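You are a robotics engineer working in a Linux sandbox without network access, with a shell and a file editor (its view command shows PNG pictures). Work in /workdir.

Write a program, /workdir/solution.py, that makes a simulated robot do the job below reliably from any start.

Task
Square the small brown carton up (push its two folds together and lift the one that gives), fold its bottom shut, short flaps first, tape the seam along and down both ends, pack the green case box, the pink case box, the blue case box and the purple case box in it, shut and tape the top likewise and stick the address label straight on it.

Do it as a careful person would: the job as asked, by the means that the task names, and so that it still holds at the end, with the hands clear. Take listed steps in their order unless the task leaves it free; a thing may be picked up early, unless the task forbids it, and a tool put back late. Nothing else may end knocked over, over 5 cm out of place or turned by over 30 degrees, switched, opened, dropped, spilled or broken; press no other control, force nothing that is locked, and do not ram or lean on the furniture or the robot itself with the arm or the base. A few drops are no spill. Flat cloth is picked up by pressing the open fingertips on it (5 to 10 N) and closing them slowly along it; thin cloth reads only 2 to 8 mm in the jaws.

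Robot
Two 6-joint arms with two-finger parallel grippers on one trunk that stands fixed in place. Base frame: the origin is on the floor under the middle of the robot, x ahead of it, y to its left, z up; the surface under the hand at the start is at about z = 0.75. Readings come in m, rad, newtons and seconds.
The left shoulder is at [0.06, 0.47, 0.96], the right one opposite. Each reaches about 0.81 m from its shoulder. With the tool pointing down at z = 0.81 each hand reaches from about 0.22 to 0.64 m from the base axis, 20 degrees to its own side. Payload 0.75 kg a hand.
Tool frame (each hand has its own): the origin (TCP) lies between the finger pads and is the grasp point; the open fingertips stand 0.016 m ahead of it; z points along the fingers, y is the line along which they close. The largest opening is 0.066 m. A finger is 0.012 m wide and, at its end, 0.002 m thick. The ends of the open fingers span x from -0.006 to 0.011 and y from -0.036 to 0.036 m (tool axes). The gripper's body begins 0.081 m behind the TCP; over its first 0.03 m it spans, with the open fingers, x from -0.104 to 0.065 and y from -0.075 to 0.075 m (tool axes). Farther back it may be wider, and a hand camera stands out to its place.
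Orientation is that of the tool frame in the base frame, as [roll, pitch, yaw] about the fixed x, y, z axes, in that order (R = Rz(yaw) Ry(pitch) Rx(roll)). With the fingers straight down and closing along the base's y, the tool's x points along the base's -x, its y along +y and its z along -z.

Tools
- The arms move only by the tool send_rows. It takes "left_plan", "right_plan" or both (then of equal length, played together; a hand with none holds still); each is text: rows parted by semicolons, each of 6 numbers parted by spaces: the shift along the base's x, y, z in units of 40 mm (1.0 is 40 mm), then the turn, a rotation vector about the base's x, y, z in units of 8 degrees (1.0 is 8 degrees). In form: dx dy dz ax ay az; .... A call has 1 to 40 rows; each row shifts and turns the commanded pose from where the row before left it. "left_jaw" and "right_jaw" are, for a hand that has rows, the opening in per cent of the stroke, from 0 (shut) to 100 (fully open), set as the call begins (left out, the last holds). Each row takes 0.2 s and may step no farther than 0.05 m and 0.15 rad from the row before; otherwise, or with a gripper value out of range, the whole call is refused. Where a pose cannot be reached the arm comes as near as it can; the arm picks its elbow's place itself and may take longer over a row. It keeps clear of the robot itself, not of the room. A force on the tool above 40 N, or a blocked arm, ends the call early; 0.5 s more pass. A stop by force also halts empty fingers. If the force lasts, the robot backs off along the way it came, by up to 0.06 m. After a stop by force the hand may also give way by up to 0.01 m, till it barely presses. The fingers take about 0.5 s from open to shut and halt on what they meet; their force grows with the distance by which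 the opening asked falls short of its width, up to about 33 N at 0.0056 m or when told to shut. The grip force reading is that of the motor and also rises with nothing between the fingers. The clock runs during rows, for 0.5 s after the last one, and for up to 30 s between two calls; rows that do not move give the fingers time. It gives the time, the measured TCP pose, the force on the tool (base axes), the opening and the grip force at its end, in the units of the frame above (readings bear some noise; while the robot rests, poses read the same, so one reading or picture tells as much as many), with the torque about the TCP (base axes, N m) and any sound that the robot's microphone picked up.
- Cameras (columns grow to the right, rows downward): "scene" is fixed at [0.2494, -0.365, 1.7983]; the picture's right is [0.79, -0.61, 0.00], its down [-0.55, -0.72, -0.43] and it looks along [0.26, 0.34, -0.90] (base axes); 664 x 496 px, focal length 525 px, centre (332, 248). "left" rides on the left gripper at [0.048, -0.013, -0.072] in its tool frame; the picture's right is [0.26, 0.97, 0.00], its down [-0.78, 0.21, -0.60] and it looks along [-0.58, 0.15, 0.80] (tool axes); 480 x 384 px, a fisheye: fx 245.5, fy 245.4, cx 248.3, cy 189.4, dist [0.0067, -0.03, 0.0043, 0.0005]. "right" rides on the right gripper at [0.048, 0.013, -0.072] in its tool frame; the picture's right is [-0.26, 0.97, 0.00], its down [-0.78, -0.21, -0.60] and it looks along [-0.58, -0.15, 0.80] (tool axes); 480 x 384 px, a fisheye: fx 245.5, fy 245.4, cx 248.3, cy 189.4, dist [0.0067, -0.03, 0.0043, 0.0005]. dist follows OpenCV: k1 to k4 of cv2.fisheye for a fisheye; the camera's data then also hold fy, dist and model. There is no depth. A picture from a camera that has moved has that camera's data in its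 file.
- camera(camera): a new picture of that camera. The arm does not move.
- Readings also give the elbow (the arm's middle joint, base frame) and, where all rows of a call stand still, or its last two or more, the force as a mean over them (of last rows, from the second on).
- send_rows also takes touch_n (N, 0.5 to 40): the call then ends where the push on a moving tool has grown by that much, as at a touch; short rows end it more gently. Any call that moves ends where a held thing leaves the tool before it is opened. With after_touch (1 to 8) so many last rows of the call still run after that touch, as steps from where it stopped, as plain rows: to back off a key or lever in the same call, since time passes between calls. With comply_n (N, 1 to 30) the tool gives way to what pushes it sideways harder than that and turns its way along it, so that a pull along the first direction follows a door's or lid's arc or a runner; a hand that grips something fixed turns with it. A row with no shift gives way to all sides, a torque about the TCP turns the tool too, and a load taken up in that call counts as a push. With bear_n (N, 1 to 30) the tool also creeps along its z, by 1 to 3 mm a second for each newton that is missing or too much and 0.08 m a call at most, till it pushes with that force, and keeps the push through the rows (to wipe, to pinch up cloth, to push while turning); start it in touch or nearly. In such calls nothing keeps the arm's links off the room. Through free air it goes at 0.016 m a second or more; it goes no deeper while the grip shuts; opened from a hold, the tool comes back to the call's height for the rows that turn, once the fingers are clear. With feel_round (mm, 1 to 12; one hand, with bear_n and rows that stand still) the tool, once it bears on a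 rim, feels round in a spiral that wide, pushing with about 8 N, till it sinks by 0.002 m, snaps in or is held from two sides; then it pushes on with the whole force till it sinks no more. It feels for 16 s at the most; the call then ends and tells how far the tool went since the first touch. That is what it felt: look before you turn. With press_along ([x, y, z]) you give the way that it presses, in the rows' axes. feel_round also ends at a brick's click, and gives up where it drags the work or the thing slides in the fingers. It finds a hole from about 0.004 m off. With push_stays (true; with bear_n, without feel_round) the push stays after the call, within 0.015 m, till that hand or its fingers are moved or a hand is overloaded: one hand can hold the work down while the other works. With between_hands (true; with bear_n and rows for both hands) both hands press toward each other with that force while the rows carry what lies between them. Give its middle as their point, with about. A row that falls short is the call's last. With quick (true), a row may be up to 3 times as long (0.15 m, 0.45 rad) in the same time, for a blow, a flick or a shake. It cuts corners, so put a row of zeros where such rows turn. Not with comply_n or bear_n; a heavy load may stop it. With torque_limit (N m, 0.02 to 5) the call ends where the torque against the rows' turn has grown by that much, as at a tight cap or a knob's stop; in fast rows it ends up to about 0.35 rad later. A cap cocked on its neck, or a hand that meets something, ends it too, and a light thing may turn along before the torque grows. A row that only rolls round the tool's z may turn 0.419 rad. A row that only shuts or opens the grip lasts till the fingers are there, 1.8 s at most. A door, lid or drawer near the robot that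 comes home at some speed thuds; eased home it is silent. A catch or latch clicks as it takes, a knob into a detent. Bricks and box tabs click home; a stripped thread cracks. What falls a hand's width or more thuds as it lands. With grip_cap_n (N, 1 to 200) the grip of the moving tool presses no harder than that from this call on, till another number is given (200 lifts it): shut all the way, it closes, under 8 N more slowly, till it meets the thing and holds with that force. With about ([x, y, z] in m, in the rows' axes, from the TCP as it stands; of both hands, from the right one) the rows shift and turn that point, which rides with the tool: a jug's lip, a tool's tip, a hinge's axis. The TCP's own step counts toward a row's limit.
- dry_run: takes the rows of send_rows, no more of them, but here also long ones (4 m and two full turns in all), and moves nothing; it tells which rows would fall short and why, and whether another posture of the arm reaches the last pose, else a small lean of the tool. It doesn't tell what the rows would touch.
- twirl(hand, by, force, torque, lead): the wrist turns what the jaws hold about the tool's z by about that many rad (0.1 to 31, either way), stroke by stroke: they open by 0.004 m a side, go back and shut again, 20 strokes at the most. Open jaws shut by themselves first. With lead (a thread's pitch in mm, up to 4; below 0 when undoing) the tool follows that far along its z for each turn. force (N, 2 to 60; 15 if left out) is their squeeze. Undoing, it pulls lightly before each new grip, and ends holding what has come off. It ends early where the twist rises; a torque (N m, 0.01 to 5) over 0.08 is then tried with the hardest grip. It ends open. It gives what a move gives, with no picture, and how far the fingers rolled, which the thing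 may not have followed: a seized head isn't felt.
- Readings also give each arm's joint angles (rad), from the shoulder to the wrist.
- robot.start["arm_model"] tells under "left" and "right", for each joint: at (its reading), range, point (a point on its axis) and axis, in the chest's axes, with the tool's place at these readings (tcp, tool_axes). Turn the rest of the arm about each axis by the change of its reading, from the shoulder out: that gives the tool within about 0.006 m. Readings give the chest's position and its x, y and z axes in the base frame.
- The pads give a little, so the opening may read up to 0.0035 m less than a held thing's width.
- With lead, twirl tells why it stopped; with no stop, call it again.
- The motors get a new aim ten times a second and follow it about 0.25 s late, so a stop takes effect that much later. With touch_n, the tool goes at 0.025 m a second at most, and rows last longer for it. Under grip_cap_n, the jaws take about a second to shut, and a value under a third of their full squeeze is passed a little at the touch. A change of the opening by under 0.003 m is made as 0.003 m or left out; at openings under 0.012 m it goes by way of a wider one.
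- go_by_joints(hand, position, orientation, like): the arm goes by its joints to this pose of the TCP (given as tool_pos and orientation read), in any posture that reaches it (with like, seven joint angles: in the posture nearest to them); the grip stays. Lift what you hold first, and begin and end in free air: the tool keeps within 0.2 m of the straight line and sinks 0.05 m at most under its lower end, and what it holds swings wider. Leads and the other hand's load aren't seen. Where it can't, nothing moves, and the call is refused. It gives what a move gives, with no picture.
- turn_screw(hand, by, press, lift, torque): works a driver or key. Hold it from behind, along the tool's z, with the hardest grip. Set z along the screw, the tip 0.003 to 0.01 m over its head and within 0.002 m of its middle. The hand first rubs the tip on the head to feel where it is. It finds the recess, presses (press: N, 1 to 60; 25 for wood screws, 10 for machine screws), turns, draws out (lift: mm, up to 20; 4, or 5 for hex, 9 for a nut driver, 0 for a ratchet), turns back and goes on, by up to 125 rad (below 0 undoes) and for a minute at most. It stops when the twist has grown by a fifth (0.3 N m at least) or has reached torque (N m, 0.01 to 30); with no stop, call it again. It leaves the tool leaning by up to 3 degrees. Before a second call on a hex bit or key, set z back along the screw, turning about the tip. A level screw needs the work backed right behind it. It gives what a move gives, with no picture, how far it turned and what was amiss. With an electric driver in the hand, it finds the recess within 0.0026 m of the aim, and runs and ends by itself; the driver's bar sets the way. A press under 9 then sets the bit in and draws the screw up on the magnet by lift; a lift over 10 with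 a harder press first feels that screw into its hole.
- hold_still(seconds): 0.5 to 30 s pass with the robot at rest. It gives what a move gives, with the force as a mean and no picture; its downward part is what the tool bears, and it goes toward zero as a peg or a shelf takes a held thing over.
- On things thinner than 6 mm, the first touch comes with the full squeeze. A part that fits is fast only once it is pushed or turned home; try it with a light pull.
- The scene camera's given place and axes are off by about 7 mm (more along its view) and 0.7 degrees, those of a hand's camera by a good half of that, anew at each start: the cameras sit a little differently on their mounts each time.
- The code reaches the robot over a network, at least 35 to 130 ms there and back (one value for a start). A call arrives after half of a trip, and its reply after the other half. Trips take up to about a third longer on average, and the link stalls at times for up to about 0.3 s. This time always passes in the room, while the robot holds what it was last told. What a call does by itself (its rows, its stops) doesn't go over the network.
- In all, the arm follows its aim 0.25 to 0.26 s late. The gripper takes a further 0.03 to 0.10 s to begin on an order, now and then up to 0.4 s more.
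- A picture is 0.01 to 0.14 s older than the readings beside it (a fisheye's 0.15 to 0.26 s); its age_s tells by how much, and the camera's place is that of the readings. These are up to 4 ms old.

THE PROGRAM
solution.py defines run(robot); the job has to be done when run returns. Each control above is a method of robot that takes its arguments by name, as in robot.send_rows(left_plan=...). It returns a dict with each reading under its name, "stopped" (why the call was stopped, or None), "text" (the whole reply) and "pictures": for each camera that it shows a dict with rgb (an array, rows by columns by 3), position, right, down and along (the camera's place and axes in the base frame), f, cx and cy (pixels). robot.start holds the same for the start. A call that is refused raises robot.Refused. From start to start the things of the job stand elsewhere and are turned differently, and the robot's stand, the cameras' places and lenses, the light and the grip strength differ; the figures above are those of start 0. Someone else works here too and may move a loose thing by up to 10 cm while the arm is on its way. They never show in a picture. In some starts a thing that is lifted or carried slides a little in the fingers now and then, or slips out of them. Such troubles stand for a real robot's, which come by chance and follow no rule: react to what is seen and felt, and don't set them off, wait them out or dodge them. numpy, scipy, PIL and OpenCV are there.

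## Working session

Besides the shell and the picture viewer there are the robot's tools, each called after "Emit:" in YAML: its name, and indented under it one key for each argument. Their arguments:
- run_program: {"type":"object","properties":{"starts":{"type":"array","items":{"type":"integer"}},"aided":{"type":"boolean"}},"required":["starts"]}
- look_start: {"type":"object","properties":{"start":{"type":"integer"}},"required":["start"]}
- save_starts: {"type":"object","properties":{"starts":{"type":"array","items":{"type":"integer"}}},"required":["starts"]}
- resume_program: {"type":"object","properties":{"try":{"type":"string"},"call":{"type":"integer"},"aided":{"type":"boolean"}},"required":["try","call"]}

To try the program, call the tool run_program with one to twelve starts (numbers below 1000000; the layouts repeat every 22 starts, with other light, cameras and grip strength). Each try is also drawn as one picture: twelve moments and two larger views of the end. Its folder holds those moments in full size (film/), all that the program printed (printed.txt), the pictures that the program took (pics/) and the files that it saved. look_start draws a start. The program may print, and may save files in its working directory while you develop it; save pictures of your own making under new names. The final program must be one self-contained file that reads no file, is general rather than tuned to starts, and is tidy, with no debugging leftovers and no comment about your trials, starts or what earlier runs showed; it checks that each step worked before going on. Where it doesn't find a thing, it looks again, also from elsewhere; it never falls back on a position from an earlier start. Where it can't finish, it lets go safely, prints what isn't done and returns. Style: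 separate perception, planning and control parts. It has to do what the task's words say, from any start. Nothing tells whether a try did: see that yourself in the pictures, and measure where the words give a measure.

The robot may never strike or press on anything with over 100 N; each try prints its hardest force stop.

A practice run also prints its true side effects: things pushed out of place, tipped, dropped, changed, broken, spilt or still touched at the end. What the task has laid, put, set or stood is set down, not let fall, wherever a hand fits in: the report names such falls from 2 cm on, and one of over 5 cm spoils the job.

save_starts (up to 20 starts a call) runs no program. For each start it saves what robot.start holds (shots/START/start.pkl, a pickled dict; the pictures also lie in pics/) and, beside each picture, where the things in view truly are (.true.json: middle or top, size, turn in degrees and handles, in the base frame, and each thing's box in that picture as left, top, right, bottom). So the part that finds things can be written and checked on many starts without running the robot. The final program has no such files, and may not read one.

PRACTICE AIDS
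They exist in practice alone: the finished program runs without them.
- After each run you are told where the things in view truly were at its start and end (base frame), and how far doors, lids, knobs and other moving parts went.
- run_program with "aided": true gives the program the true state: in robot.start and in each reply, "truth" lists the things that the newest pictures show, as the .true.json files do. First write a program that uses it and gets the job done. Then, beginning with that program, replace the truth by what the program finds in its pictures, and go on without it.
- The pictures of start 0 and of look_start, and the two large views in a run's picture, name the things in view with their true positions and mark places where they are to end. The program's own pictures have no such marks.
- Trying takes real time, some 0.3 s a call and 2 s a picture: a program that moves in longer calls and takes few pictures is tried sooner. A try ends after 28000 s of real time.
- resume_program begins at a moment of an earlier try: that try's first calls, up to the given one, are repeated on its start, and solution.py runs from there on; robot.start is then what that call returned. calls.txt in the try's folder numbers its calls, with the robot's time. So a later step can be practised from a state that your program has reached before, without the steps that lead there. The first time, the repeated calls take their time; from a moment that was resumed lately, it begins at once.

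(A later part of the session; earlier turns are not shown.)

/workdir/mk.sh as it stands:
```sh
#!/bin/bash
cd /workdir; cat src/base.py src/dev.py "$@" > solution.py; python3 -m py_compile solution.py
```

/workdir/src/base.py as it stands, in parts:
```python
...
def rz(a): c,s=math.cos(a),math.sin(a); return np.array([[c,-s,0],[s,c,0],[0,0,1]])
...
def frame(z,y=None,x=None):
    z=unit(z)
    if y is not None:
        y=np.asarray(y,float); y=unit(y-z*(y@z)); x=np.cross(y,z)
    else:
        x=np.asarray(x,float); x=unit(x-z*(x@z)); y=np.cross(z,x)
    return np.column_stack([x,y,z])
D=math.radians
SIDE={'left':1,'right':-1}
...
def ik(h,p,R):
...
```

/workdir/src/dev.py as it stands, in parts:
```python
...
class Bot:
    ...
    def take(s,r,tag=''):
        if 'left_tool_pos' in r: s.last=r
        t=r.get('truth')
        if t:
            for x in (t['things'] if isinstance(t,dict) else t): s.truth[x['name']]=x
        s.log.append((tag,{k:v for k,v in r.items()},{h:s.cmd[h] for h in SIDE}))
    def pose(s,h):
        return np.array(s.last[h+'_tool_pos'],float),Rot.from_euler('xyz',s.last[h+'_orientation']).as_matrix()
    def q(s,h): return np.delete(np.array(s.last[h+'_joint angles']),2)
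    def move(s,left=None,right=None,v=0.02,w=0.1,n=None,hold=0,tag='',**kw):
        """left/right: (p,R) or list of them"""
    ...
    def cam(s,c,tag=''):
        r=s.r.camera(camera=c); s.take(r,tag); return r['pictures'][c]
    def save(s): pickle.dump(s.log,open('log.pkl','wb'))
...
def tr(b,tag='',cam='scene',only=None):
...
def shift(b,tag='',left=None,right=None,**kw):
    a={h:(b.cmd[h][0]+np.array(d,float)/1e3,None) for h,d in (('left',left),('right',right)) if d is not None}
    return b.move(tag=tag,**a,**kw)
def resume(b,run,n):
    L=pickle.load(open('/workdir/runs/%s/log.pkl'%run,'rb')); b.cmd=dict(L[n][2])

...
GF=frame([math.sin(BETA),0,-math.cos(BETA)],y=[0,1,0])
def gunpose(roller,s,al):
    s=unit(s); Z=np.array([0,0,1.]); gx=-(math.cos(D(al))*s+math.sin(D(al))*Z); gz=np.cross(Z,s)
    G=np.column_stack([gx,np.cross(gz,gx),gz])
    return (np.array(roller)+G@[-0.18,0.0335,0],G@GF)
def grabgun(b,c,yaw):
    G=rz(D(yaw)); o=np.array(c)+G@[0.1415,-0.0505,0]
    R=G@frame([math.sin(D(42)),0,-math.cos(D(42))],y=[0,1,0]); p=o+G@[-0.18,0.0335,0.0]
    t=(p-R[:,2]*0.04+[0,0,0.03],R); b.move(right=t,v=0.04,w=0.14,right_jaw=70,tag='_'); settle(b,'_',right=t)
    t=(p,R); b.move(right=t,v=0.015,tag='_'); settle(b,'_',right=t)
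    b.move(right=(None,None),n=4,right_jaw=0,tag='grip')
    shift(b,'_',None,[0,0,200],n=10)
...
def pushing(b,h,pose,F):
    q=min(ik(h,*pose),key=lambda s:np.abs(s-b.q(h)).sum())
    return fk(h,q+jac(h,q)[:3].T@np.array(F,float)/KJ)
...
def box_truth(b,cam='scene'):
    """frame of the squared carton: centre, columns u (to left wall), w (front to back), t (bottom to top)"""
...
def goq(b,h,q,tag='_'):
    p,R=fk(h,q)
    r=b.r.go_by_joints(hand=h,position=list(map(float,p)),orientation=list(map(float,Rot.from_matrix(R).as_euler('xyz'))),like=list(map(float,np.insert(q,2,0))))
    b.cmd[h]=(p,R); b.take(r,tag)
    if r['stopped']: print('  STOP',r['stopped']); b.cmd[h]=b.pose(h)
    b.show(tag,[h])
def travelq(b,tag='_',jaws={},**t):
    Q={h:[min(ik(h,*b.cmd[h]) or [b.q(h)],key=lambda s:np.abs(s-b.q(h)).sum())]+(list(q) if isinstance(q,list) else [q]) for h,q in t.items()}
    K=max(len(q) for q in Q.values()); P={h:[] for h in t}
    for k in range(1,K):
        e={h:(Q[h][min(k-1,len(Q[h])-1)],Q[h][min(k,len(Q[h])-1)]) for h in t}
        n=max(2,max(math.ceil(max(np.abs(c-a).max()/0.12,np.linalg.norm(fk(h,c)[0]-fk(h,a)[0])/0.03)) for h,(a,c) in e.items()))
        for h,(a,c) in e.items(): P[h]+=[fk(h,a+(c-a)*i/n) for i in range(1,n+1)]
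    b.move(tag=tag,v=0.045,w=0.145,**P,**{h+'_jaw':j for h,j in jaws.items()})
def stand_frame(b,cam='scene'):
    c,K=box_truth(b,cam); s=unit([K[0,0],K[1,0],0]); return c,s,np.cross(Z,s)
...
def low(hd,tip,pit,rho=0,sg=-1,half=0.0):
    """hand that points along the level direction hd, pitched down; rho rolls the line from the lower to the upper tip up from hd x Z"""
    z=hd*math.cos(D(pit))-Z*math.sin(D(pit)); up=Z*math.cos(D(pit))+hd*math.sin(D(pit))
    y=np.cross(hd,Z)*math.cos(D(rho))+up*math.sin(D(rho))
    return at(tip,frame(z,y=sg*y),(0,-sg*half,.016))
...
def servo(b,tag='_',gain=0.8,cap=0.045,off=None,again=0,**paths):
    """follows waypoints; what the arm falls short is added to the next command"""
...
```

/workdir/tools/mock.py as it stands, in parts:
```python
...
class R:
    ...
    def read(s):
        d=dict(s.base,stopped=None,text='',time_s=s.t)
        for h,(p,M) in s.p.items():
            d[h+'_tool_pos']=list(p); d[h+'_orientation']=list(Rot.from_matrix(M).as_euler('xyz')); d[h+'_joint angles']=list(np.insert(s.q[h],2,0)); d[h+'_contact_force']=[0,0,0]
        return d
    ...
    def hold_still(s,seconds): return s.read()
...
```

```bash
cd /workdir
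cat > exp/e22.py <<'EOF'
def run(robot):
    b=Bot(robot); resume(b,'034_start1',13)
    c,s,n=stand_frame(b)
    P=lambda a,nn,z: c+s*a/1e3+n*nn/1e3+Z*(0.0505+z/1e3)
    def edge(h,phi,dz=0,a=62,p=13):
        f=D(phi); nn=(85-85*math.sin(f)+3.5*math.cos(f))*-SIDE[h]; yaw=-10*(h=='left')
        return low(rz(D(yaw))@(-s*SIDE[h]),P(a*SIDE[h],nn+5*(h=='left'),85*math.cos(f)+3.5*math.sin(f)+7+dz),p,180,1,0)
    b.move(tag='_',left_jaw=0,right_jaw=0,left=[edge('left',36,10,175,25),edge('left',36,25,160)],right=[edge('right',33,10,175,25),edge('right',33,25,160)])
    o=servo(b,'over',again=1,left=edge('left',36,22),right=edge('right',33,18)); b.cam('scene')
    servo(b,'near',off=o,v=0.01,gain=0.7,right=[edge('right',f,-3) for f in (33,42,52,62,72,82,90)])
    b.move(tag='press',right=pushing(b,'right',edge('right',80,-16,p=17),[0,0,-12])); c,s,n=stand_frame(b)
    servo(b,'far',off=o,v=0.01,gain=0.7,left=[edge('left',36,10)]+[edge('left',f,-3) for f in (36,44,53,62,72,82,90)])
    b.move(tag='press',n=3,left_jaw=36/.66,left=pushing(b,'left',edge('left',90,0,p=18),[0,0,-20])); c,s,n=stand_frame(b)
    b.move(tag='_',right=[edge('right',80,15,p=17),edge('right',80,40,160,25)]); c,s,n=stand_frame(b)
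    G=rz(D(5)); R=G@frame([math.sin(D(42)),0,-math.cos(D(42))],y=[0,1,0]); p=np.array([0.499,-0.503,0.779])+G@[-0.0385,-0.017,0]
    goq(b,'right',[q for q in ik('right',p+[0,0,0.15],R) if abs(q[5])<2][0],'togun')
    grabgun(b,[0.499,-0.503,0.779],5); tr(b,only='gun')
    gp=lambda a,z,al: gunpose(P(a,0,z+3.5),s,al)
    shift(b,'_',None,[0,0,120],n=5)
    q1=[q for q in ik('right',*gp(-220,60,72)) if q[4]<0][0]
    travelq(b,'toA',right=[np.r_[D(-10),q1[1:]],q1]); tr(b,only='gun')
    servo(b,'pre',again=1,right=gp(-165,-45,76)); tr(b,only='gun')
    p,R=b.pose('right'); print('model centre',p+R@GF.T@np.array([0.0385,0.017,0]),np.degrees(b.q('right')).round())
    b.save()
EOF
./mk.sh exp/e22.py && python3 tools/mock.py 034 13 | grep '!!\|model\|rror'; python3 -c "
import pickle
L=pickle.load(open('runs/034_start1/log.pkl','rb'))
for i,e in enumerate(L): print(i,e[0],e[1].get('time_s'),end=' | ')
"; sed -n '107,112p' runs/034_start1/calls.txt
```

```text
   !! out of reach right 1 of 9 [  6  61  21  67 117 -93]
0 start 125.0 | 1 g32 127.0 | 2  None | 3 _ 128.0 | 4 _ 129.0 | 5 _ 129.9 | 6 r45 132.9 | 7  None | 8 _ 134.1 | 9 _ 134.9 | 10  None | 11 _ 136.0 | 12 _ 137.1 | 13  None | 14 _ 139.5 | 15 _ 141.4 | 16 _ 142.2 | 17  None | 18 _ 143.6 | 19  None | 20 _ 144.8 | 21  None | 22 _ 146.2 | 23  None | 24 _ 147.7 | 25  None | 26 press 148.8 | 27  None | 28  None | 107 136.0 s send_rows
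108 137.1 s send_rows
109 137.2 s camera
110 139.5 s send_rows
111 141.4 s send_rows
112 142.2 s send_rowsTraceback (most recent call last):
  File "/workdir/tools/mock.py", line 41, in <module>
    import runpy; runpy.run_path('/workdir/solution.py')['run'](R())
                  ~~~~~~~~~~~~~~~~~~~~~~~~~~~~~~~~~~~~~~~~~~~~~^^^^^
  File "/workdir/solution.py", line 295, in run
    q1=[q for q in ik('right',*gp(-220,60,72)) if q[4]<0][0]
       ~~~~~~~~~~~~~~~~~~~~~~~~~~~~~~~~~~~~~~~~~~~~~~~~~~^^^
IndexError: list index out of range
```

```bash
cd /workdir && sed -i "s/yaw=-10\*(h=='left')/yaw=-10/; s/nn+5\*(h=='left')/nn+6*SIDE[h]/; s/gp(-220,60,72)/gp(-200,50,66)/; s/edge('right',33,10,175,25),edge('right',33,25,160)/edge('right',33,10,160,28),edge('right',33,25,140,18)/; s/edge('right',80,40,160,25)/edge('right',80,40,140,25)/" exp/e22.py && ./mk.sh exp/e22.py && python3 tools/mock.py 034 13 2>&1 | grep '!!\|model\|rror'
```

```text
model centre [ 0.5583 -0.2722  1.0448] [ 26.   6.  92. 172. -37.  -9.]
```

Emit:
resume_program:
  try: "034_start1"
  call: 109
  aided: true

```text
start 1: the program ran to its end; ended at 190 s after 40 calls; force stops 0; side effects: none; picture: runs/036_start1/film.png
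truly, at the start (base frame, m): green case box middle [0.346, 0.102, 0.769], turned -41.0 degrees; small brown carton inside top [0.435, -0.085, 0.838], turned -90.0 degrees; pink case box middle [0.376, 0.24, 0.769], turned 170.0 degrees; blue case box middle [0.487, 0.139, 0.769], turned 90.0 degrees; purple case box middle [0.692, -0.273, 0.769], turned -83.0 degrees; address label middle [0.625, 0.16, 0.825], turned -90.0 degrees; small brown carton back bottom flap middle [0.386, -0.255, 0.762], turned to 0.0 degrees (shut 90.0, open 0.0); small brown carton front bottom flap middle [0.386, -0.085, 0.752], turned to 0.0 degrees (shut 90.0, open 0.0); small brown carton back wall middle [0.48, -0.255, 0.762], turned to 178.0 degrees (shut 90.0, open 0.0); small brown carton left bottom flap middle [0.39, -0.05, 0.759], turned to 0.0 degrees (shut 90.0, open 0.0); small brown carton left wall middle [0.48, -0.05, 0.759], turned to 2.0 degrees (shut 90.0, open 0.0); small brown carton back top flap middle [0.574, -0.255, 0.762], turned to 0.0 degrees (shut 90.0, open 0.0); small brown carton front top flap middle [0.574, -0.085, 0.752], turned to 0.0 degrees (shut 90.0, open 0.0); small brown carton left top flap middle [0.57, -0.05, 0.759], turned to 0.0 degrees (shut 90.0, open 0.0); red tape gun middle [0.499, -0.503, 0.779], turned 5.0 degrees; label feeder middle [0.651, 0.16, 0.787], turned -90.0 degrees
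truly, at the end (base frame, m): small brown carton middle [0.418, -0.215, 0.886], turned -62.0 degrees; green case box middle [0.346, 0.102, 0.769], turned -41.0 degrees; small brown carton inside top [0.494, -0.174, 0.931], turned -62.0 degrees; pink case box middle [0.376, 0.24, 0.769], turned 170.0 degrees; blue case box middle [0.487, 0.139, 0.769], turned 90.0 degrees; purple case box middle [0.692, -0.273, 0.769], turned -83.0 degrees; address label middle [0.625, 0.16, 0.825], turned -90.0 degrees; small brown carton left wall middle [0.434, -0.064, 0.886], turned to 91.7 degrees (shut 90.0, open 0.0); small brown carton left bottom flap middle [0.456, -0.101, 0.934], turned to 88.5 degrees (shut 90.0, open 0.0); small brown carton left top flap middle [0.434, -0.064, 0.797], turned to 0.0 degrees (shut 90.0, open 0.0); small brown carton front bottom flap middle [0.448, -0.199, 0.963], turned to 52.9 degrees (shut 90.0, open 0.0); small brown carton right bottom flap middle [0.529, -0.241, 0.934], turned to 88.8 degrees (shut 90.0, open 0.0); small brown carton back bottom flap middle [0.543, -0.141, 0.97], turned to 41.1 degrees (shut 90.0, open 0.0); small brown carton back wall middle [0.568, -0.128, 0.886], turned to 88.3 degrees (shut 90.0, open 0.0); small brown carton right wall middle [0.551, -0.278, 0.886], turned to 91.7 degrees (shut 90.0, open 0.0); small brown carton front top flap middle [0.417, -0.215, 0.793], turned to -0.7 degrees (shut 90.0, open 0.0)
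truly, parts that move: small brown carton back bottom flap turns from 90 (shut) to 0 (open) degrees: 0 at the start, 0 to 71 on the way, 41.1 at the end; small brown carton front bottom flap turns from 90 (shut) to 0 (open) degrees: 0 at the start, 0 to 90.4 on the way, 52.9 at the end; small brown carton back wall turns from 90 (shut) to 0 (open) degrees: 178 at the start, 88.3 to 178 on the way, 88.3 at the end; small brown carton left bottom flap turns from 90 (shut) to 0 (open) degrees: 0 at the start, 0 to 98.9 on the way, 88.5 at the end; small brown carton left wall turns from 90 (shut) to 0 (open) degrees: 2 at the start, 2 to 91.7 on the way, 91.7 at the end; small brown carton back top flap turns from 90 (shut) to 0 (open) degrees: 0 at the start, -1.6 to 1.5 on the way, 1.5 at the end; small brown carton front top flap turns from 90 (shut) to 0 (open) degrees: 0 at the start, -0.7 to 3.4 on the way, -0.7 at the end; small brown carton left top flap turns from 90 (shut) to 0 (open) degrees: 0 at the start, 0 to 0 on the way, 0 at the end
   K [ 460 -122  886] psi 33 t [ 0.  0. -1.] th [88.0] bb37 fb32 lb88 lt0 rb88 rt0
over   #4 t143 | L err(0 -1 4) off(-1 -1 -6) F(-3 3 2) g0 | R err(2 0 -2) off(-4 1 10) F(12 2 -1) g0
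near   #12 t150 | R err(1 1 -1) off(0 0 -9) F(-14 -2 4) g0
press  #13 t151 | R 503 -186 942 e(4 3 13) r(2 1 -1) F(11 4 9) g0.0 
   K [ 450 -129  886] psi 33 t [ 0. -0. -1.] th [88.1] bb37 bt-1 fb90 lb90 rb90 rt0
far    #22 t159 | L err(7 1 46) off(-8 -1 -44) F(-5 18 35) g0
press  #23 t160 | L 399 -74 992 e(-1 -16 92) r(-6 -8 -2) F(-4 4 37) g35.6 
   K [ 452 -134  886] psi 33 t [ 0. -0. -1.] th [87.9] bb52 bt-1 fb90 lb90 rb90 rt0
   K [ 493 -171  886] psi 29 t [ 0.  0. -1.] th [91.7] bb41 fb53 ft0 lb88 lt0 rb88
togun  #27 t165 | R 462 -521 918 e(-1 2 -11) r(0 2 0) F(9 -2 -2) g0.0 
grip   #32 t172 | R 465 -521 778 e(-4 1 -4) r(0 1 0) F(-2 2 5) g22.3 
  T  gun [0.502, -0.501, 0.953] y3 t4
  STOP stopped in row 34 (right hand): the held thing left the tool; the commanded pose is now the measured one
toA    #36 t185 | R 582 -641 1220 e(0 0 0) r(0 0 0) F(-3 1 -2) g0.0 
  T  
pre    #39 t190 | R err(-3 3 -1) off(6 -1 -5) F(-4 0 0) g0
  T  
model centre [ 0.5773 -0.3252  1.044 ] [ 19.   6.  92. 175. -36. -13.]
```

View /workdir/runs/036_start1/film.png

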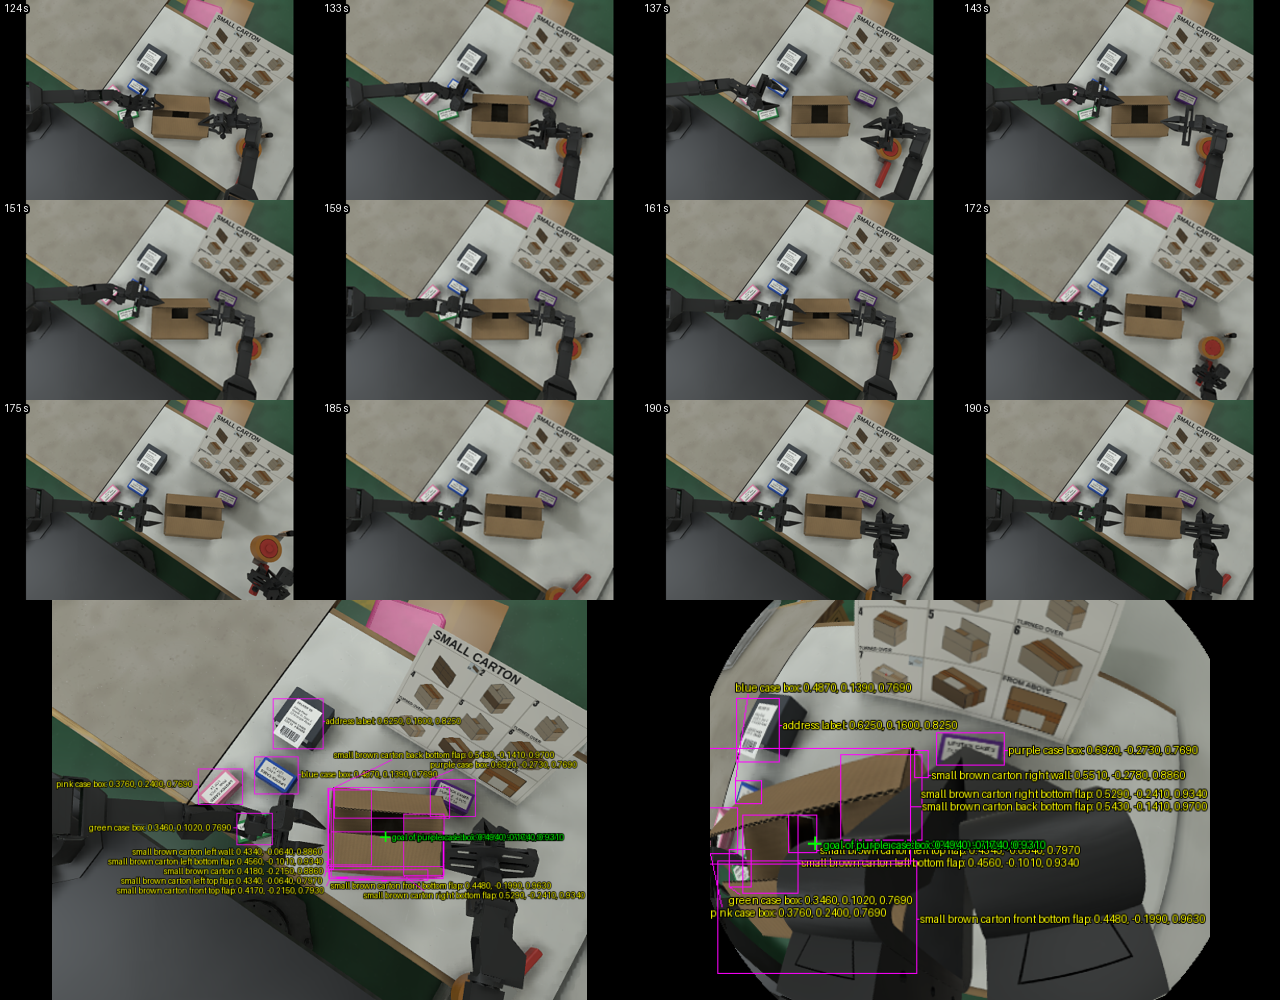

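```bash
cd /workdir && python3 - <<'EOF'
import glob
from PIL import Image
fs=sorted(glob.glob('runs/036_start1/pics/*scene.png')); print([f[-13:] for f in fs])
ims=[Image.open(f).convert('RGB').crop((180,170,560,400)) for f in fs[2:6]]
W=Image.new('RGB',(380*2,230*2))
for i,m in enumerate(ims): W.paste(m,(380*(i%2),230*(i//2)))
W=W.resize((W.width*2,W.height*2),Image.BICUBIC); W.save('view/a.png')
EOF
```

```text
['140_scene.png', '141_scene.png', '145_scene.png', '155_scene.png', '166_scene.png', '168_scene.png', '177_scene.png', '181_scene.png', '184_scene.png']
```

View /workdir/view/a.png

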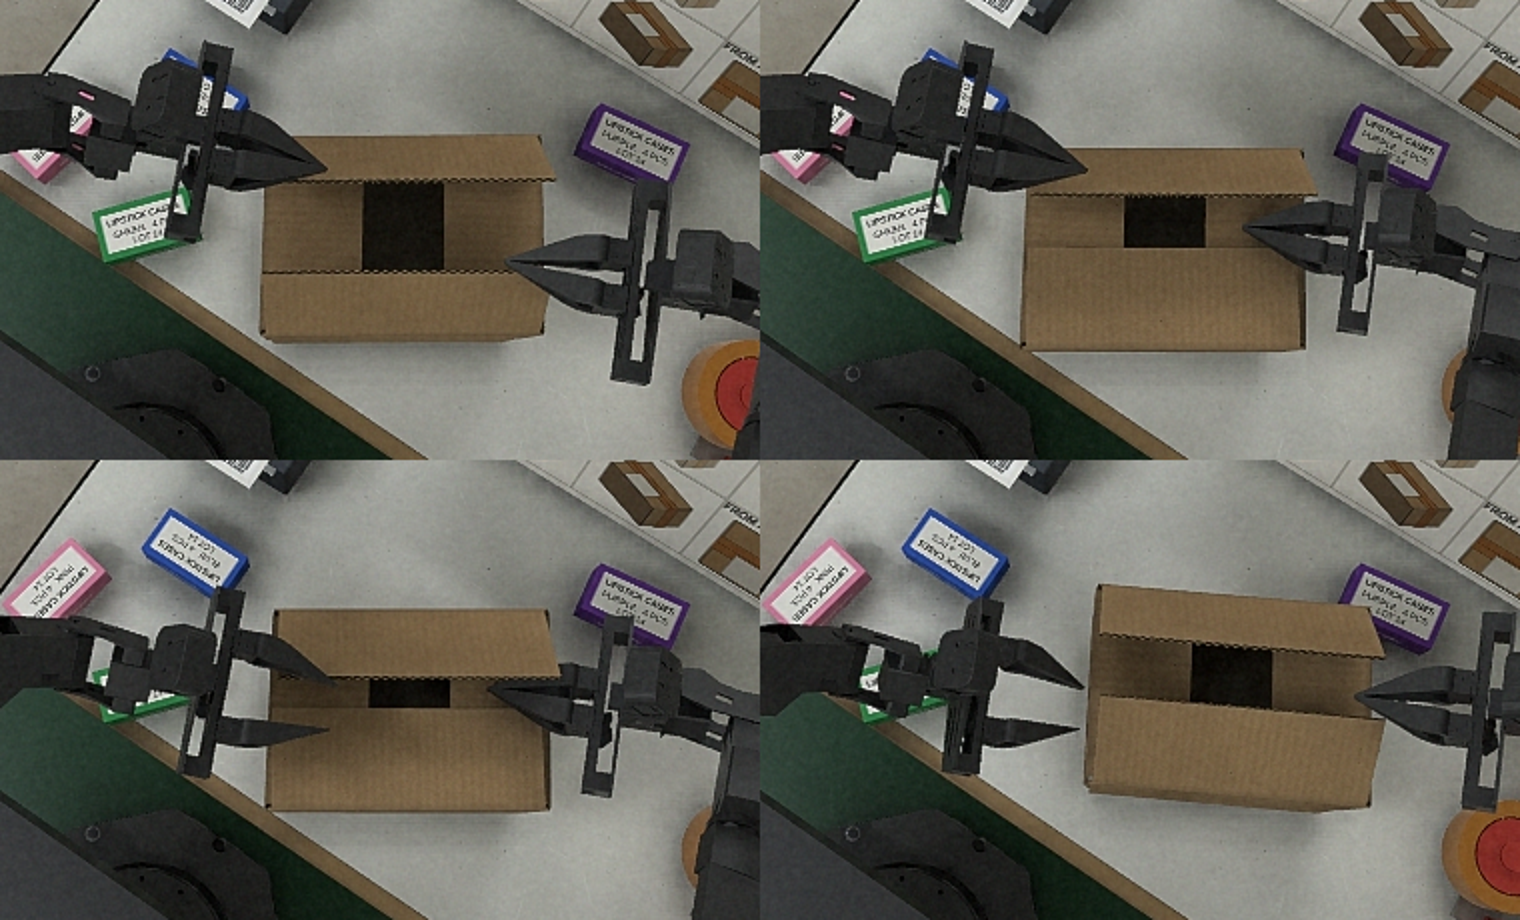

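```bash
cd /workdir
cat > exp/e23.py <<'EOF'
def run(robot):
    b=Bot(robot); resume(b,'029_start1',10)
    c,s,n=stand_frame(b)
    def flap(e,phi,r,out=0.0,dz=0):
        a=D(phi); half,hz=(0.12,0.047) if abs(e@s)>0.5 else (0.085,0.0505)
        return c+Z*(hz+dz)+e*half+r*(-e*math.sin(a)+Z*math.cos(a))+(e*math.cos(a)+Z*math.sin(a))*(0.007+out)
    def short(h,phi,out=0.0,dz=0):
        e=s*SIDE[h]; return low(-e,flap(e,phi,0.062,out,dz),np.interp(phi,[0,90,140],[42,48,60]))
    def seq(f,args,**k): return {h:[f(h,*(a if isinstance(a,tuple) else (a,)),**k) for a in args] for h in SIDE}
    for T in (0,0,0,10,30,90,180):
        b.move(tag='_',v=0.012,**seq(short,[110,125,140,150])); box_truth(b)
        t=T
        while t>0: b.take(b.r.hold_still(seconds=min(30,t))); t-=30
        b.move(tag='_',v=0.015,**seq(short,[120,100,80,60,40])); print('held',T); box_truth(b)
        b.move(tag='_',v=0.015,**seq(short,[60,80]))
    b.move(tag='_',v=0.015,**seq(short,[60,40])); box_truth(b); b.take(b.r.hold_still(seconds=30)); box_truth(b)
    b.save()
EOF
./mk.sh exp/e23.py && python3 tools/mock.py 029 10 2>&1 | grep '!!\|model\|rror'
```

```text
(no output)
```

Emit:
resume_program:
  try: "029_start1"
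  call: 80
  aided: true

```text
start 1: the program ran to its end; ended at 494 s after 51 calls; force stops 0; side effects: none; picture: runs/037_start1/film.png
truly, at the start (base frame, m): green case box middle [0.346, 0.102, 0.769], turned -41.0 degrees; small brown carton inside top [0.435, -0.085, 0.838], turned -90.0 degrees; pink case box middle [0.376, 0.24, 0.769], turned 170.0 degrees; blue case box middle [0.487, 0.139, 0.769], turned 90.0 degrees; purple case box middle [0.692, -0.273, 0.769], turned -83.0 degrees; address label middle [0.625, 0.16, 0.825], turned -90.0 degrees; small brown carton back bottom flap middle [0.386, -0.255, 0.762], turned to 0.0 degrees (shut 90.0, open 0.0); small brown carton front bottom flap middle [0.386, -0.085, 0.752], turned to 0.0 degrees (shut 90.0, open 0.0); small brown carton back wall middle [0.48, -0.255, 0.762], turned to 178.0 degrees (shut 90.0, open 0.0); small brown carton left bottom flap middle [0.39, -0.05, 0.759], turned to 0.0 degrees (shut 90.0, open 0.0); small brown carton left wall middle [0.48, -0.05, 0.759], turned to 2.0 degrees (shut 90.0, open 0.0); small brown carton back top flap middle [0.574, -0.255, 0.762], turned to 0.0 degrees (shut 90.0, open 0.0); small brown carton front top flap middle [0.574, -0.085, 0.752], turned to 0.0 degrees (shut 90.0, open 0.0); small brown carton left top flap middle [0.57, -0.05, 0.759], turned to 0.0 degrees (shut 90.0, open 0.0); red tape gun middle [0.499, -0.503, 0.779], turned 5.0 degrees; label feeder middle [0.651, 0.16, 0.787], turned -90.0 degrees
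truly, at the end (base frame, m): small brown carton middle [0.382, -0.167, 0.886], turned -57.0 degrees; green case box middle [0.346, 0.102, 0.769], turned -41.0 degrees; small brown carton inside top [0.454, -0.119, 0.931], turned -57.0 degrees; pink case box middle [0.376, 0.24, 0.769], turned 170.0 degrees; blue case box middle [0.487, 0.139, 0.769], turned 90.0 degrees; purple case box middle [0.692, -0.273, 0.769], turned -83.0 degrees; address label middle [0.625, 0.16, 0.825], turned -90.0 degrees; small brown carton left bottom flap middle [0.411, -0.055, 0.94], turned to 80.7 degrees (shut 90.0, open 0.0); small brown carton right bottom flap middle [0.5, -0.187, 0.939], turned to 81.9 degrees (shut 90.0, open 0.0); small brown carton left wall middle [0.389, -0.019, 0.886], turned to 88.3 degrees (shut 90.0, open 0.0); small brown carton right wall middle [0.522, -0.223, 0.886], turned to 88.3 degrees (shut 90.0, open 0.0); small brown carton front bottom flap middle [0.381, -0.167, 0.98], turned to -0.9 degrees (shut 90.0, open 0.0); small brown carton back bottom flap middle [0.53, -0.075, 0.98], turned to -1.3 degrees (shut 90.0, open 0.0); small brown carton back wall middle [0.529, -0.076, 0.886], turned to 91.7 degrees (shut 90.0, open 0.0); small brown carton left top flap middle [0.389, -0.019, 0.797], turned to 0.0 degrees (shut 90.0, open 0.0); small brown carton right top flap middle [0.522, -0.223, 0.797], turned to 0.0 degrees (shut 90.0, open 0.0)
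truly, parts that move: small brown carton back bottom flap turns from 90 (shut) to 0 (open) degrees: 0 at the start, -1.5 to 0 on the way, -1.3 at the end; small brown carton front bottom flap turns from 90 (shut) to 0 (open) degrees: 0 at the start, -1 to 0 on the way, -0.9 at the end; small brown carton back wall turns from 90 (shut) to 0 (open) degrees: 178 at the start, 91.3 to 178 on the way, 91.7 at the end; small brown carton left bottom flap turns from 90 (shut) to 0 (open) degrees: 0 at the start, 0 to 132.9 on the way, 80.7 at the end; small brown carton left wall turns from 90 (shut) to 0 (open) degrees: 2 at the start, 2 to 88.7 on the way, 88.3 at the end; small brown carton back top flap turns from 90 (shut) to 0 (open) degrees: 0 at the start, 0 to 0 on the way, 0 at the end; small brown carton front top flap turns from 90 (shut) to 0 (open) degrees: 0 at the start, 0 to 0 on the way, 0 at the end; small brown carton left top flap turns from 90 (shut) to 0 (open) degrees: 0 at the start, 0 to 0 on the way, 0 at the end
   K [ 456 -128  886] psi 31 t [-0. -0. -1.] th [87.7] bb-1 fb-1 lb121 lt0 rb115 rt0
   K [ 456 -126  886] psi 32 t [-0. -0. -1.] th [88.2] bb-1 fb-1 lb131 lt0 rb134 rt0
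held 0
   K [ 456 -126  886] psi 32 t [-0. -0. -1.] th [88.5] bb-1 fb-1 lb71 lt0 rb71 rt0
   K [ 457 -124  886] psi 32 t [-0. -0. -1.] th [88.5] bb-1 fb-1 lb132 lt0 rb133 rt0
held 0
   K [ 456 -124  886] psi 32 t [ 0.  0. -1.] th [88.7] bb-1 fb-1 lb74 lt0 rb74 rt0
   K [ 456 -123  886] psi 32 t [ 0.  0. -1.] th [88.5] bb-1 fb-1 lb132 lt0 rb133 rt0
held 0
   K [ 455 -124  886] psi 32 t [-0. -0. -1.] th [88.6] bb-1 fb-1 lb76 lt0 rb76 rt0
   K [ 456 -123  886] psi 32 t [-0. -0. -1.] th [88.4] bb-1 fb-1 lb131 lt0 rb133 rt0
held 10
   K [ 456 -124  886] psi 32 t [-0. -0. -1.] th [88.4] bb-1 fb-1 lb79 lt0 rb80 rt0
   K [ 457 -123  886] psi 32 t [ 0.  0. -1.] th [88.2] bb-1 fb-1 lb132 lt0 rb133 rt0
held 30
   K [ 456 -123  886] psi 32 t [-0. -0. -1.] th [88.3] bb-1 fb-1 lb80 lt0 rb80 rt0
   K [ 458 -122  886] psi 33 t [ 0.  0. -1.] th [88.1] bb-1 fb-1 lb131 lt0 rb134 rt0
held 90
   K [ 456 -123  886] psi 33 t [-0. -0. -1.] th [88.2] bb-1 fb0 lb80 lt0 rb81 rt0
   K [ 457 -122  886] psi 33 t [ 0.  0. -1.] th [88.2] bb-1 fb0 lb131 lt0 rb133 rt0
held 180
   K [ 456 -122  886] psi 33 t [ 0. -0. -1.] th [88.3] bb-1 fb0 lb80 lt0 rb81 rt0
   K [ 456 -121  886] psi 33 t [ 0.  0. -1.] th [88.3] bb-1 fb0 lb80 lt0 rb81 rt0
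   K [ 456 -121  886] psi 33 t [ 0.  0. -1.] th [88.3] bb-1 fb0 lb80 lt0 rb81 rt0
```

```bash
cd /workdir
cat > /tmp/g.py <<'EOF'
exec(open('/workdir/tools/geo.py').read())
L=pickle.load(open('/workdir/runs/036_start1/log.pkl','rb'))
for i in range(27,40):
    e=L[i][1]
    if 'right_tool_pos' in e:
        R=Rot.from_euler('xyz',e['right_orientation']).as_matrix(); G=R@GF.T
        print(i,L[i][0],np.degrees(np.delete(e['right_joint angles'],2)).round(),e['right_finger_gap'],e['right_finger_force'],'up in gun',G[2].round(2),e['right_contact_force'])
print(L[36][1]['text'])
EOF
python3 /tmp/g.py; tail -8 runs/036_start1/calls.txt; ls runs/036_start1/film; ls runs/008_start1/pics | grep png | tr '\n' ' '; cat exp/e6.py
```

```text
27 togun [-13.  -2. 131.  47.  17. -60.] 0.0 0.0 up in gun [-0.08  0.01  1.  ] [8.7, -1.9, -1.6]
28 _ [ -15.    8.  142.  125.   16. -142.] 0.0457 0.0 up in gun [-0.06 -0.    1.  ] [3.2, 1.4, 3.4]
29 _ [ -16.    9.  142.  128.   17. -145.] 0.0457 0.1 up in gun [-0.05  0.    1.  ] [1.9, 1.1, 4.2]
30 _ [ -14.   24.  137.  147.   23. -164.] 0.0457 0.1 up in gun [-0.07  0.    1.  ] [-8.6, -0.3, 8.0]
31 _ [ -14.   24.  137.  149.   25. -166.] 0.0457 0.0 up in gun [-0.05 -0.    1.  ] [-8.5, 0.3, 8.7]
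32 grip [ -13.   25.  136.  150.   25. -167.] 0.0223 9.4 up in gun [-0.04 -0.01  1.  ] [-2.0, 1.5, 5.2]
33 _ [-13.  -6. 127.  32.  24. -44.] 0.022 8.2 up in gun [-0.09  0.01  1.  ] [-0.2, 1.4, -11.3]
35 _ [-13. -13. 110.  17.  46. -26.] 0.022 8.7 up in gun [-0.09  0.01  1.  ] [0.8, -1.2, -10.1]
36 toA [-11.   2.  83. 138. -32. -16.] 0.0 25.1 up in gun [-0.55  0.83 -0.1 ] [-2.6, 0.9, -1.7]
38 _ [ 19.   5.  92. 173. -37. -11.] 0.0 25.3 up in gun [-0.97  0.26 -0.01] [-0.1, 0.1, 2.7]
39 _ [ 19.   6.  92. 175. -36. -13.] 0.0 24.8 up in gun [-0.97  0.24  0.  ] [-4.2, -0.1, -0.2]
time_s: 185.1
left_tool_pos: [0.401, -0.058, 0.9028]
left_orientation: [3.126, 1.136, 1.969]
left_contact_force: [-0.8, 1.1, 0.1]
left_moment: [-0.1, -0.02, -0.05]
left_finger_gap: 0.036
left_finger_force: 0.2
left_joint angles: [0.934, 0.593, 0.0, 1.656, -0.717, -0.305, 0.59]
left_elbow: [0.1891, 0.2949, 1.176]
right_tool_pos: [0.5817, -0.6413, 1.2202]
right_orientation: [1.941, -0.482, 0.817]
right_contact_force: [-2.6, 0.9, -1.7]
right_moment: [-0.11, -0.09, 0.07]
right_finger_gap: 0.0
right_finger_force: 25.1
right_joint angles: [-0.185, 0.037, 0.0, 1.445, 2.405, -0.565, -0.276]
right_elbow: [0.129, -0.4832, 1.2579]
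right joints allow a turn about the tool's z of: [3.316, -2.793]
chest position: [0.0, 0.0001, 0.9599]
chest axes: [[1.0, 0.0, 0.0], [0.0, 1.0, 0.0], [0.0, 0.0, 1.0]]
heard: thud
stops so far: 1, the hardest at 40 N
stopped in row 34 (right hand): the held thing left the tool; the commanded pose is now the measured one
142 175.1 s send_rows
143 175.1 s camera
144 176.7 s send_rows
145 185.1 s send_rows
146 185.1 s camera
147 189.5 s send_rows
148 190.3 s send_rows
149 190.3 s camera
00_124s.png
01_133s.png
02_137s.png
03_143s.png
04_151s.png
05_159s.png
06_161s.png
07_172s.png
08_175s.png
09_185s.png
10_190s.png
11_190s.png
000_left.png 000_right.png 000_scene.png 005_scene.png 007_scene.png 010_scene.png 013_scene.png def run(robot):
    b=Bot(robot)
    grabgun(b,[0.499,-0.503,0.779],5)
    RL=frame([0.15,-math.sin(D(35)),-math.cos(D(35))],x=[0,1,0])
    s=unit([-0.95,0.2,0]); p0=np.array([0.59,-0.25,0.775])
    b.move(left=at([0.5,-0.10,0.85],RL),right=gunpose(p0+[0,0,0.1],s,45),v=0.03,tag='_')
    t=gunpose(p0+[0,0,0.03],s,45)
    b.move(left=at([0.5,-0.10,0.745],RL),right=t,v=0.015,tag='l'); settle(b,right=t); tr(b,cam='left',only='gun')
    for i in range(4):
        shift(b,'dn',None,[0,0,-15],n=3); tr(b,cam='left',only='gun')
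    for i in range(3):
        shift(b,'pull',None,s*35,n=5); tr(b,cam='left',only='gun')
    tr(b)
    shift(b,'up',None,s*30+[0,0,70],n=8); tr(b,cam='left',only='gun')
    shift(b,'up',None,s*-40+[0,0,30],n=8); tr(b,cam='left',only='gun'); tr(b)
    b.save()
```

```bash
cd /workdir
cat > exp/e22.py <<'EOF'
def run(robot):
    b=Bot(robot); resume(b,'033_start1',14)
    c=np.array([0.456,-0.128,0.886]); s=rz(D(31))@Y; n=np.cross(Z,s)
    def fork(h,a,r,z,p,rho,g,outer=False):
        e=s*SIDE[h]; m=-n*SIDE[h]; tip=c+e*a/1e3+m*(0.085-r/1e3)+Z*(0.0505+z/1e3)
        return low(rz(D(-6*(h=='left')))@-e,tip,p,180-rho,1,(g/2e3+0.001)*(-1 if outer else 1))
    def seq(*A,F=0): return {h:[pushing(b,h,fork(h,*a),[0,0,-F]) for a in A] for h in SIDE}
    def jaws(g): return {h+'_jaw':g/.66 for h in SIDE}
    for g in (34,28,22): b.move(tag='g%d'%g,n=3,grip_cap_n=200,**jaws(g),**seq((92,46,-5,30,100,max(g,28)),F=15))
    box_truth(b); b.take(b.r.hold_still(seconds=20))
    for g in (44,56,66): b.move(tag='_',n=2,**jaws(g),**seq((92,46,-5,30,100,g),F=15))
    b.move(tag='r45',w=0.1,**seq(*[(92,r,-5,30,q,66) for q,r in ((90,45),(75,44),(60,43),(45,43))],F=15))
    o=servo(b,'lift',again=1,**seq((92,48,14,30,45,66)))
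    servo(b,'out',off=o,**seq((120,48,16,30,45,66),(170,48,25,30,40,66)))
    c,s,n=stand_frame(b)
    P=lambda a,nn,z: c+s*a/1e3+n*nn/1e3+Z*(0.0505+z/1e3)
    flat=lambda a,z,p=14: low(rz(D(-10))@-s,P(a,6,z+6),p,180,1,0)
    b.move(tag='_',left_jaw=90,left=[flat(175,60,25),flat(160,100)],right=[(b.cmd['right'][0]+Z*0.05,None)])
    o=servo(b,'over',again=1,left=flat(64,80))
    for g,z in ((60,50),(46,36),(34,20),(26,0),(26,-20)):
        b.move(tag='g%d'%g,n=3,left_jaw=g/.66,left=flat(64,z,15)); box_truth(b)
    b.move(tag='press',n=3,left_jaw=36/.66,left=pushing(b,'left',flat(64,3,19),[0,0,-20])); c,s,n=stand_frame(b)
    G=rz(D(5)); R=G@frame([math.sin(D(42)),0,-math.cos(D(42))],y=[0,1,0]); p=np.array([0.499,-0.503,0.779])+G@[-0.0385,-0.017,0]
    goq(b,'right',[q for q in ik('right',p+[0,0,0.15],R) if abs(q[5])<2][0],'togun')
    grabgun(b,[0.499,-0.503,0.779],5); tr(b,only='gun'); print(b.last['right_finger_force'])
    gp=lambda a,z,al: gunpose(P(a,0,z+3.5),s,al)
    shift(b,'_',None,[0,0,120],n=5)
    q1=[q for q in ik('right',*gp(-200,50,66)) if q[4]<0][0]
    travelq(b,'toA',right=[np.r_[D(-10),q1[1:]],q1]); tr(b,only='gun')
    servo(b,'pre',again=1,right=gp(-165,-45,76)); tr(b,only='gun')
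    p,R=b.pose('right'); print('model centre',p+R@GF.T@np.array([0.0385,0.017,0]),np.degrees(b.q('right')).round())
    b.save()
EOF
./mk.sh exp/e22.py && python3 tools/mock.py 033 14 2>&1 | grep '!!\|model\|rror'
```

```text
model centre [ 0.5534 -0.2805  1.0445] [ 27.   5.  93. 167. -37.  -2.]
```

Emit:
resume_program:
  try: "033_start1"
  call: 96
  aided: true

```text
start 1: the program ran to its end; ended at 200 s after 44 calls; force stops 0; side effects: order carton back bottom is still touched; order gun is still touched; picture: runs/038_start1/film.png
truly, at the start (base frame, m): green case box middle [0.346, 0.102, 0.769], turned -41.0 degrees; small brown carton inside top [0.435, -0.085, 0.838], turned -90.0 degrees; pink case box middle [0.376, 0.24, 0.769], turned 170.0 degrees; blue case box middle [0.487, 0.139, 0.769], turned 90.0 degrees; purple case box middle [0.692, -0.273, 0.769], turned -83.0 degrees; address label middle [0.625, 0.16, 0.825], turned -90.0 degrees; small brown carton back bottom flap middle [0.386, -0.255, 0.762], turned to 0.0 degrees (shut 90.0, open 0.0); small brown carton front bottom flap middle [0.386, -0.085, 0.752], turned to 0.0 degrees (shut 90.0, open 0.0); small brown carton back wall middle [0.48, -0.255, 0.762], turned to 178.0 degrees (shut 90.0, open 0.0); small brown carton left bottom flap middle [0.39, -0.05, 0.759], turned to 0.0 degrees (shut 90.0, open 0.0); small brown carton left wall middle [0.48, -0.05, 0.759], turned to 2.0 degrees (shut 90.0, open 0.0); small brown carton back top flap middle [0.574, -0.255, 0.762], turned to 0.0 degrees (shut 90.0, open 0.0); small brown carton front top flap middle [0.574, -0.085, 0.752], turned to 0.0 degrees (shut 90.0, open 0.0); small brown carton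 left top flap middle [0.57, -0.05, 0.759], turned to 0.0 degrees (shut 90.0, open 0.0); red tape gun middle [0.499, -0.503, 0.779], turned 5.0 degrees; label feeder middle [0.651, 0.16, 0.787], turned -90.0 degrees
truly, at the end (base frame, m): small brown carton middle [0.385, -0.168, 0.886], turned -59.0 degrees; green case box middle [0.346, 0.102, 0.769], turned -41.0 degrees; small brown carton inside top [0.459, -0.123, 0.931], turned -59.0 degrees; pink case box middle [0.376, 0.24, 0.769], turned 170.0 degrees; blue case box middle [0.487, 0.139, 0.769], turned 90.0 degrees; purple case box middle [0.692, -0.273, 0.769], turned -83.0 degrees; address label middle [0.625, 0.16, 0.825], turned -90.0 degrees; small brown carton left bottom flap middle [0.419, -0.056, 0.933], turned to 90.0 degrees (shut 90.0, open 0.0); red tape gun middle [0.574, -0.27, 1.04], turned -6.0 degrees; small brown carton left wall middle [0.396, -0.019, 0.886], turned to 89.6 degrees (shut 90.0, open 0.0); small brown carton back bottom flap middle [0.497, -0.101, 0.937], turned to 90.3 degrees (shut 90.0, open 0.0); small brown carton front bottom flap middle [0.409, -0.154, 0.97], turned to 40.1 degrees (shut 90.0, open 0.0); small brown carton back wall middle [0.534, -0.079, 0.886], turned to 90.4 degrees (shut 90.0, open 0.0); small brown carton right bottom flap middle [0.501, -0.19, 0.933], turned to 90.0 degrees (shut 90.0, open 0.0); small brown carton left top flap middle [0.396, -0.019, 0.796], turned to -0.0 degrees (shut 90.0, open 0.0); small brown carton right wall middle [0.523, -0.227, 0.886], turned to 89.6 degrees (shut 90.0, open 0.0)
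truly, parts that move: small brown carton back bottom flap turns from 90 (shut) to 0 (open) degrees: 0 at the start, 0 to 90.3 on the way, 90.3 at the end; small brown carton front bottom flap turns from 90 (shut) to 0 (open) degrees: 0 at the start, 0 to 69.8 on the way, 40.1 at the end; small brown carton back wall turns from 90 (shut) to 0 (open) degrees: 178 at the start, 88.8 to 178 on the way, 90.4 at the end; small brown carton left bottom flap turns from 90 (shut) to 0 (open) degrees: 0 at the start, 0 to 98.7 on the way, 90 at the end; small brown carton left wall turns from 90 (shut) to 0 (open) degrees: 2 at the start, 2 to 91.2 on the way, 89.6 at the end; small brown carton back top flap turns from 90 (shut) to 0 (open) degrees: 0 at the start, 0 to 1 on the way, 0.1 at the end; small brown carton front top flap turns from 90 (shut) to 0 (open) degrees: 0 at the start, 0 to 1.2 on the way, 1.2 at the end; small brown carton left top flap turns from 90 (shut) to 0 (open) degrees: 0 at the start, 0 to 0 on the way, -0 at the end
: the held thing left the tool; the commanded pose is now the measured one
g34    #1 t126 | L 438 -29 952 e(0 0 0) r(0 0 0) F(0 2 4) g33.8 | R 475 -226 951 e(0 0 0) r(0 0 0) F(3 -1 6) g33.5 
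  STOP stopped in row 3 (right hand): the held thing left the tool; the commanded pose is now the measured one
g28    #2 t128 | L 437 -28 950 e(0 0 0) r(0 0 0) F(-1 1 4) g28.4 | R 474 -228 948 e(0 0 0) r(0 0 0) F(-5 -2 -1) g24.8 
g22    #3 t130 | L 436 -25 947 e(3 -6 31) r(-3 -2 0) F(4 -7 10) g21.2 | R 473 -227 949 e(0 9 19) r(4 -3 2) F(5 2 12) g25.2 
   K [ 462 -126  887] psi 29 t [ 0.   -0.01 -1.  ] th [89.6] bb78 fb69 lb96 lt0 rb92 rt0
r45    #9 t156 | L 471 -10 961 e(10 2 39) r(-2 -3 2) F(5 -1 14) g63.7 | R 443 -238 961 e(-1 8 21) r(2 0 0) F(4 2 18) g63.4 
lift   #11 t158 | L err(0 -2 -9) off(-4 -1 17) F(3 -2 -4) g66 | R err(0 1 -6) off(1 -2 11) F(-2 0 -6) g66
out    #13 t160 | L err(-1 -1 7) off(-2 3 5) F(7 -8 -3) g66 | R err(0 1 8) off(1 -1 -3) F(-14 2 -2) g66
   K [ 460 -123  886] psi 31 t [ 0.  0. -1.] th [89.6] bb44 fb39 lb86 lt0 rb87 rt0
over   #17 t165 | L err(0 -1 1) off(-1 -2 -4) F(-6 7 2) g59
g60    #18 t167 | L 418 -57 1007 e(2 0 10) r(1 -1 1) F(1 0 2) g59.0 
   K [ 460 -123  886] psi 31 t [ 0.  0. -1.] th [89.6] bb44 bt0 fb39 lb86 lt0 rb87
g46    #20 t168 | L 418 -57 1002 e(2 0 19) r(0 -1 1) F(3 -3 8) g45.7 
   K [ 460 -123  886] psi 31 t [ 0.  0. -1.] th [89.7] bb45 bt0 fb39 lb86 lt0 rb87
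g34    #22 t169 | L 418 -58 998 e(2 -1 32) r(-1 -1 1) F(-1 0 14) g32.4 
   K [ 460 -124  886] psi 31 t [-0.  0. -1.] th [89.7] bb47 bt1 fb41 lb86 lt0 rb87
g26    #24 t170 | L 417 -59 979 e(1 -2 32) r(-1 -1 1) F(0 0 13) g24.8 
   K [ 466 -119  886] psi 31 t [-0.  0. -1.] th [89.7] bb62 fb41 ft1 lb88 lt0 rb88
g26    #26 t172 | L 418 -56 946 e(2 0 19) r(0 -1 1) F(2 -2 8) g26.3 
   K [ 459 -123  886] psi 31 t [-0.  0. -1.] th [89.6] bb85 bt0 fb40 lb89 lt0 rb89
press  #28 t173 | L 414 -54 943 e(3 -4 44) r(-2 -4 0) F(-2 4 17) g36.4 
   K [ 459 -123  886] psi 31 t [-0.  0. -1.] th [89.6] bb90 bt0 fb40 lb90 lt0 rb90
togun  #30 t175 | R 462 -522 918 e(0 2 -11) r(1 2 1) F(9 -1 -1) g65.9 
grip   #35 t182 | R 464 -522 779 e(-4 1 -3) r(0 1 1) F(-6 2 4) g22.0 
  T  gun [0.501, -0.504, 0.953] y4 t4
32.1
toA    #39 t198 | R 543 -256 1151 e(2 2 -17) r(0 2 -1) F(2 0 -2) g22.3 
  T  gun [0.578, -0.274, 1.129] y-19 t110
pre    #42 t200 | R err(1 0 -12) off(-1 0 20) F(5 2 -3) g22
  T  gun [0.574, -0.27, 1.04] y-6 t111
model centre [ 0.5525 -0.2776  1.032 ] [ 27.   6.  93. 169. -37.  -4.]
```

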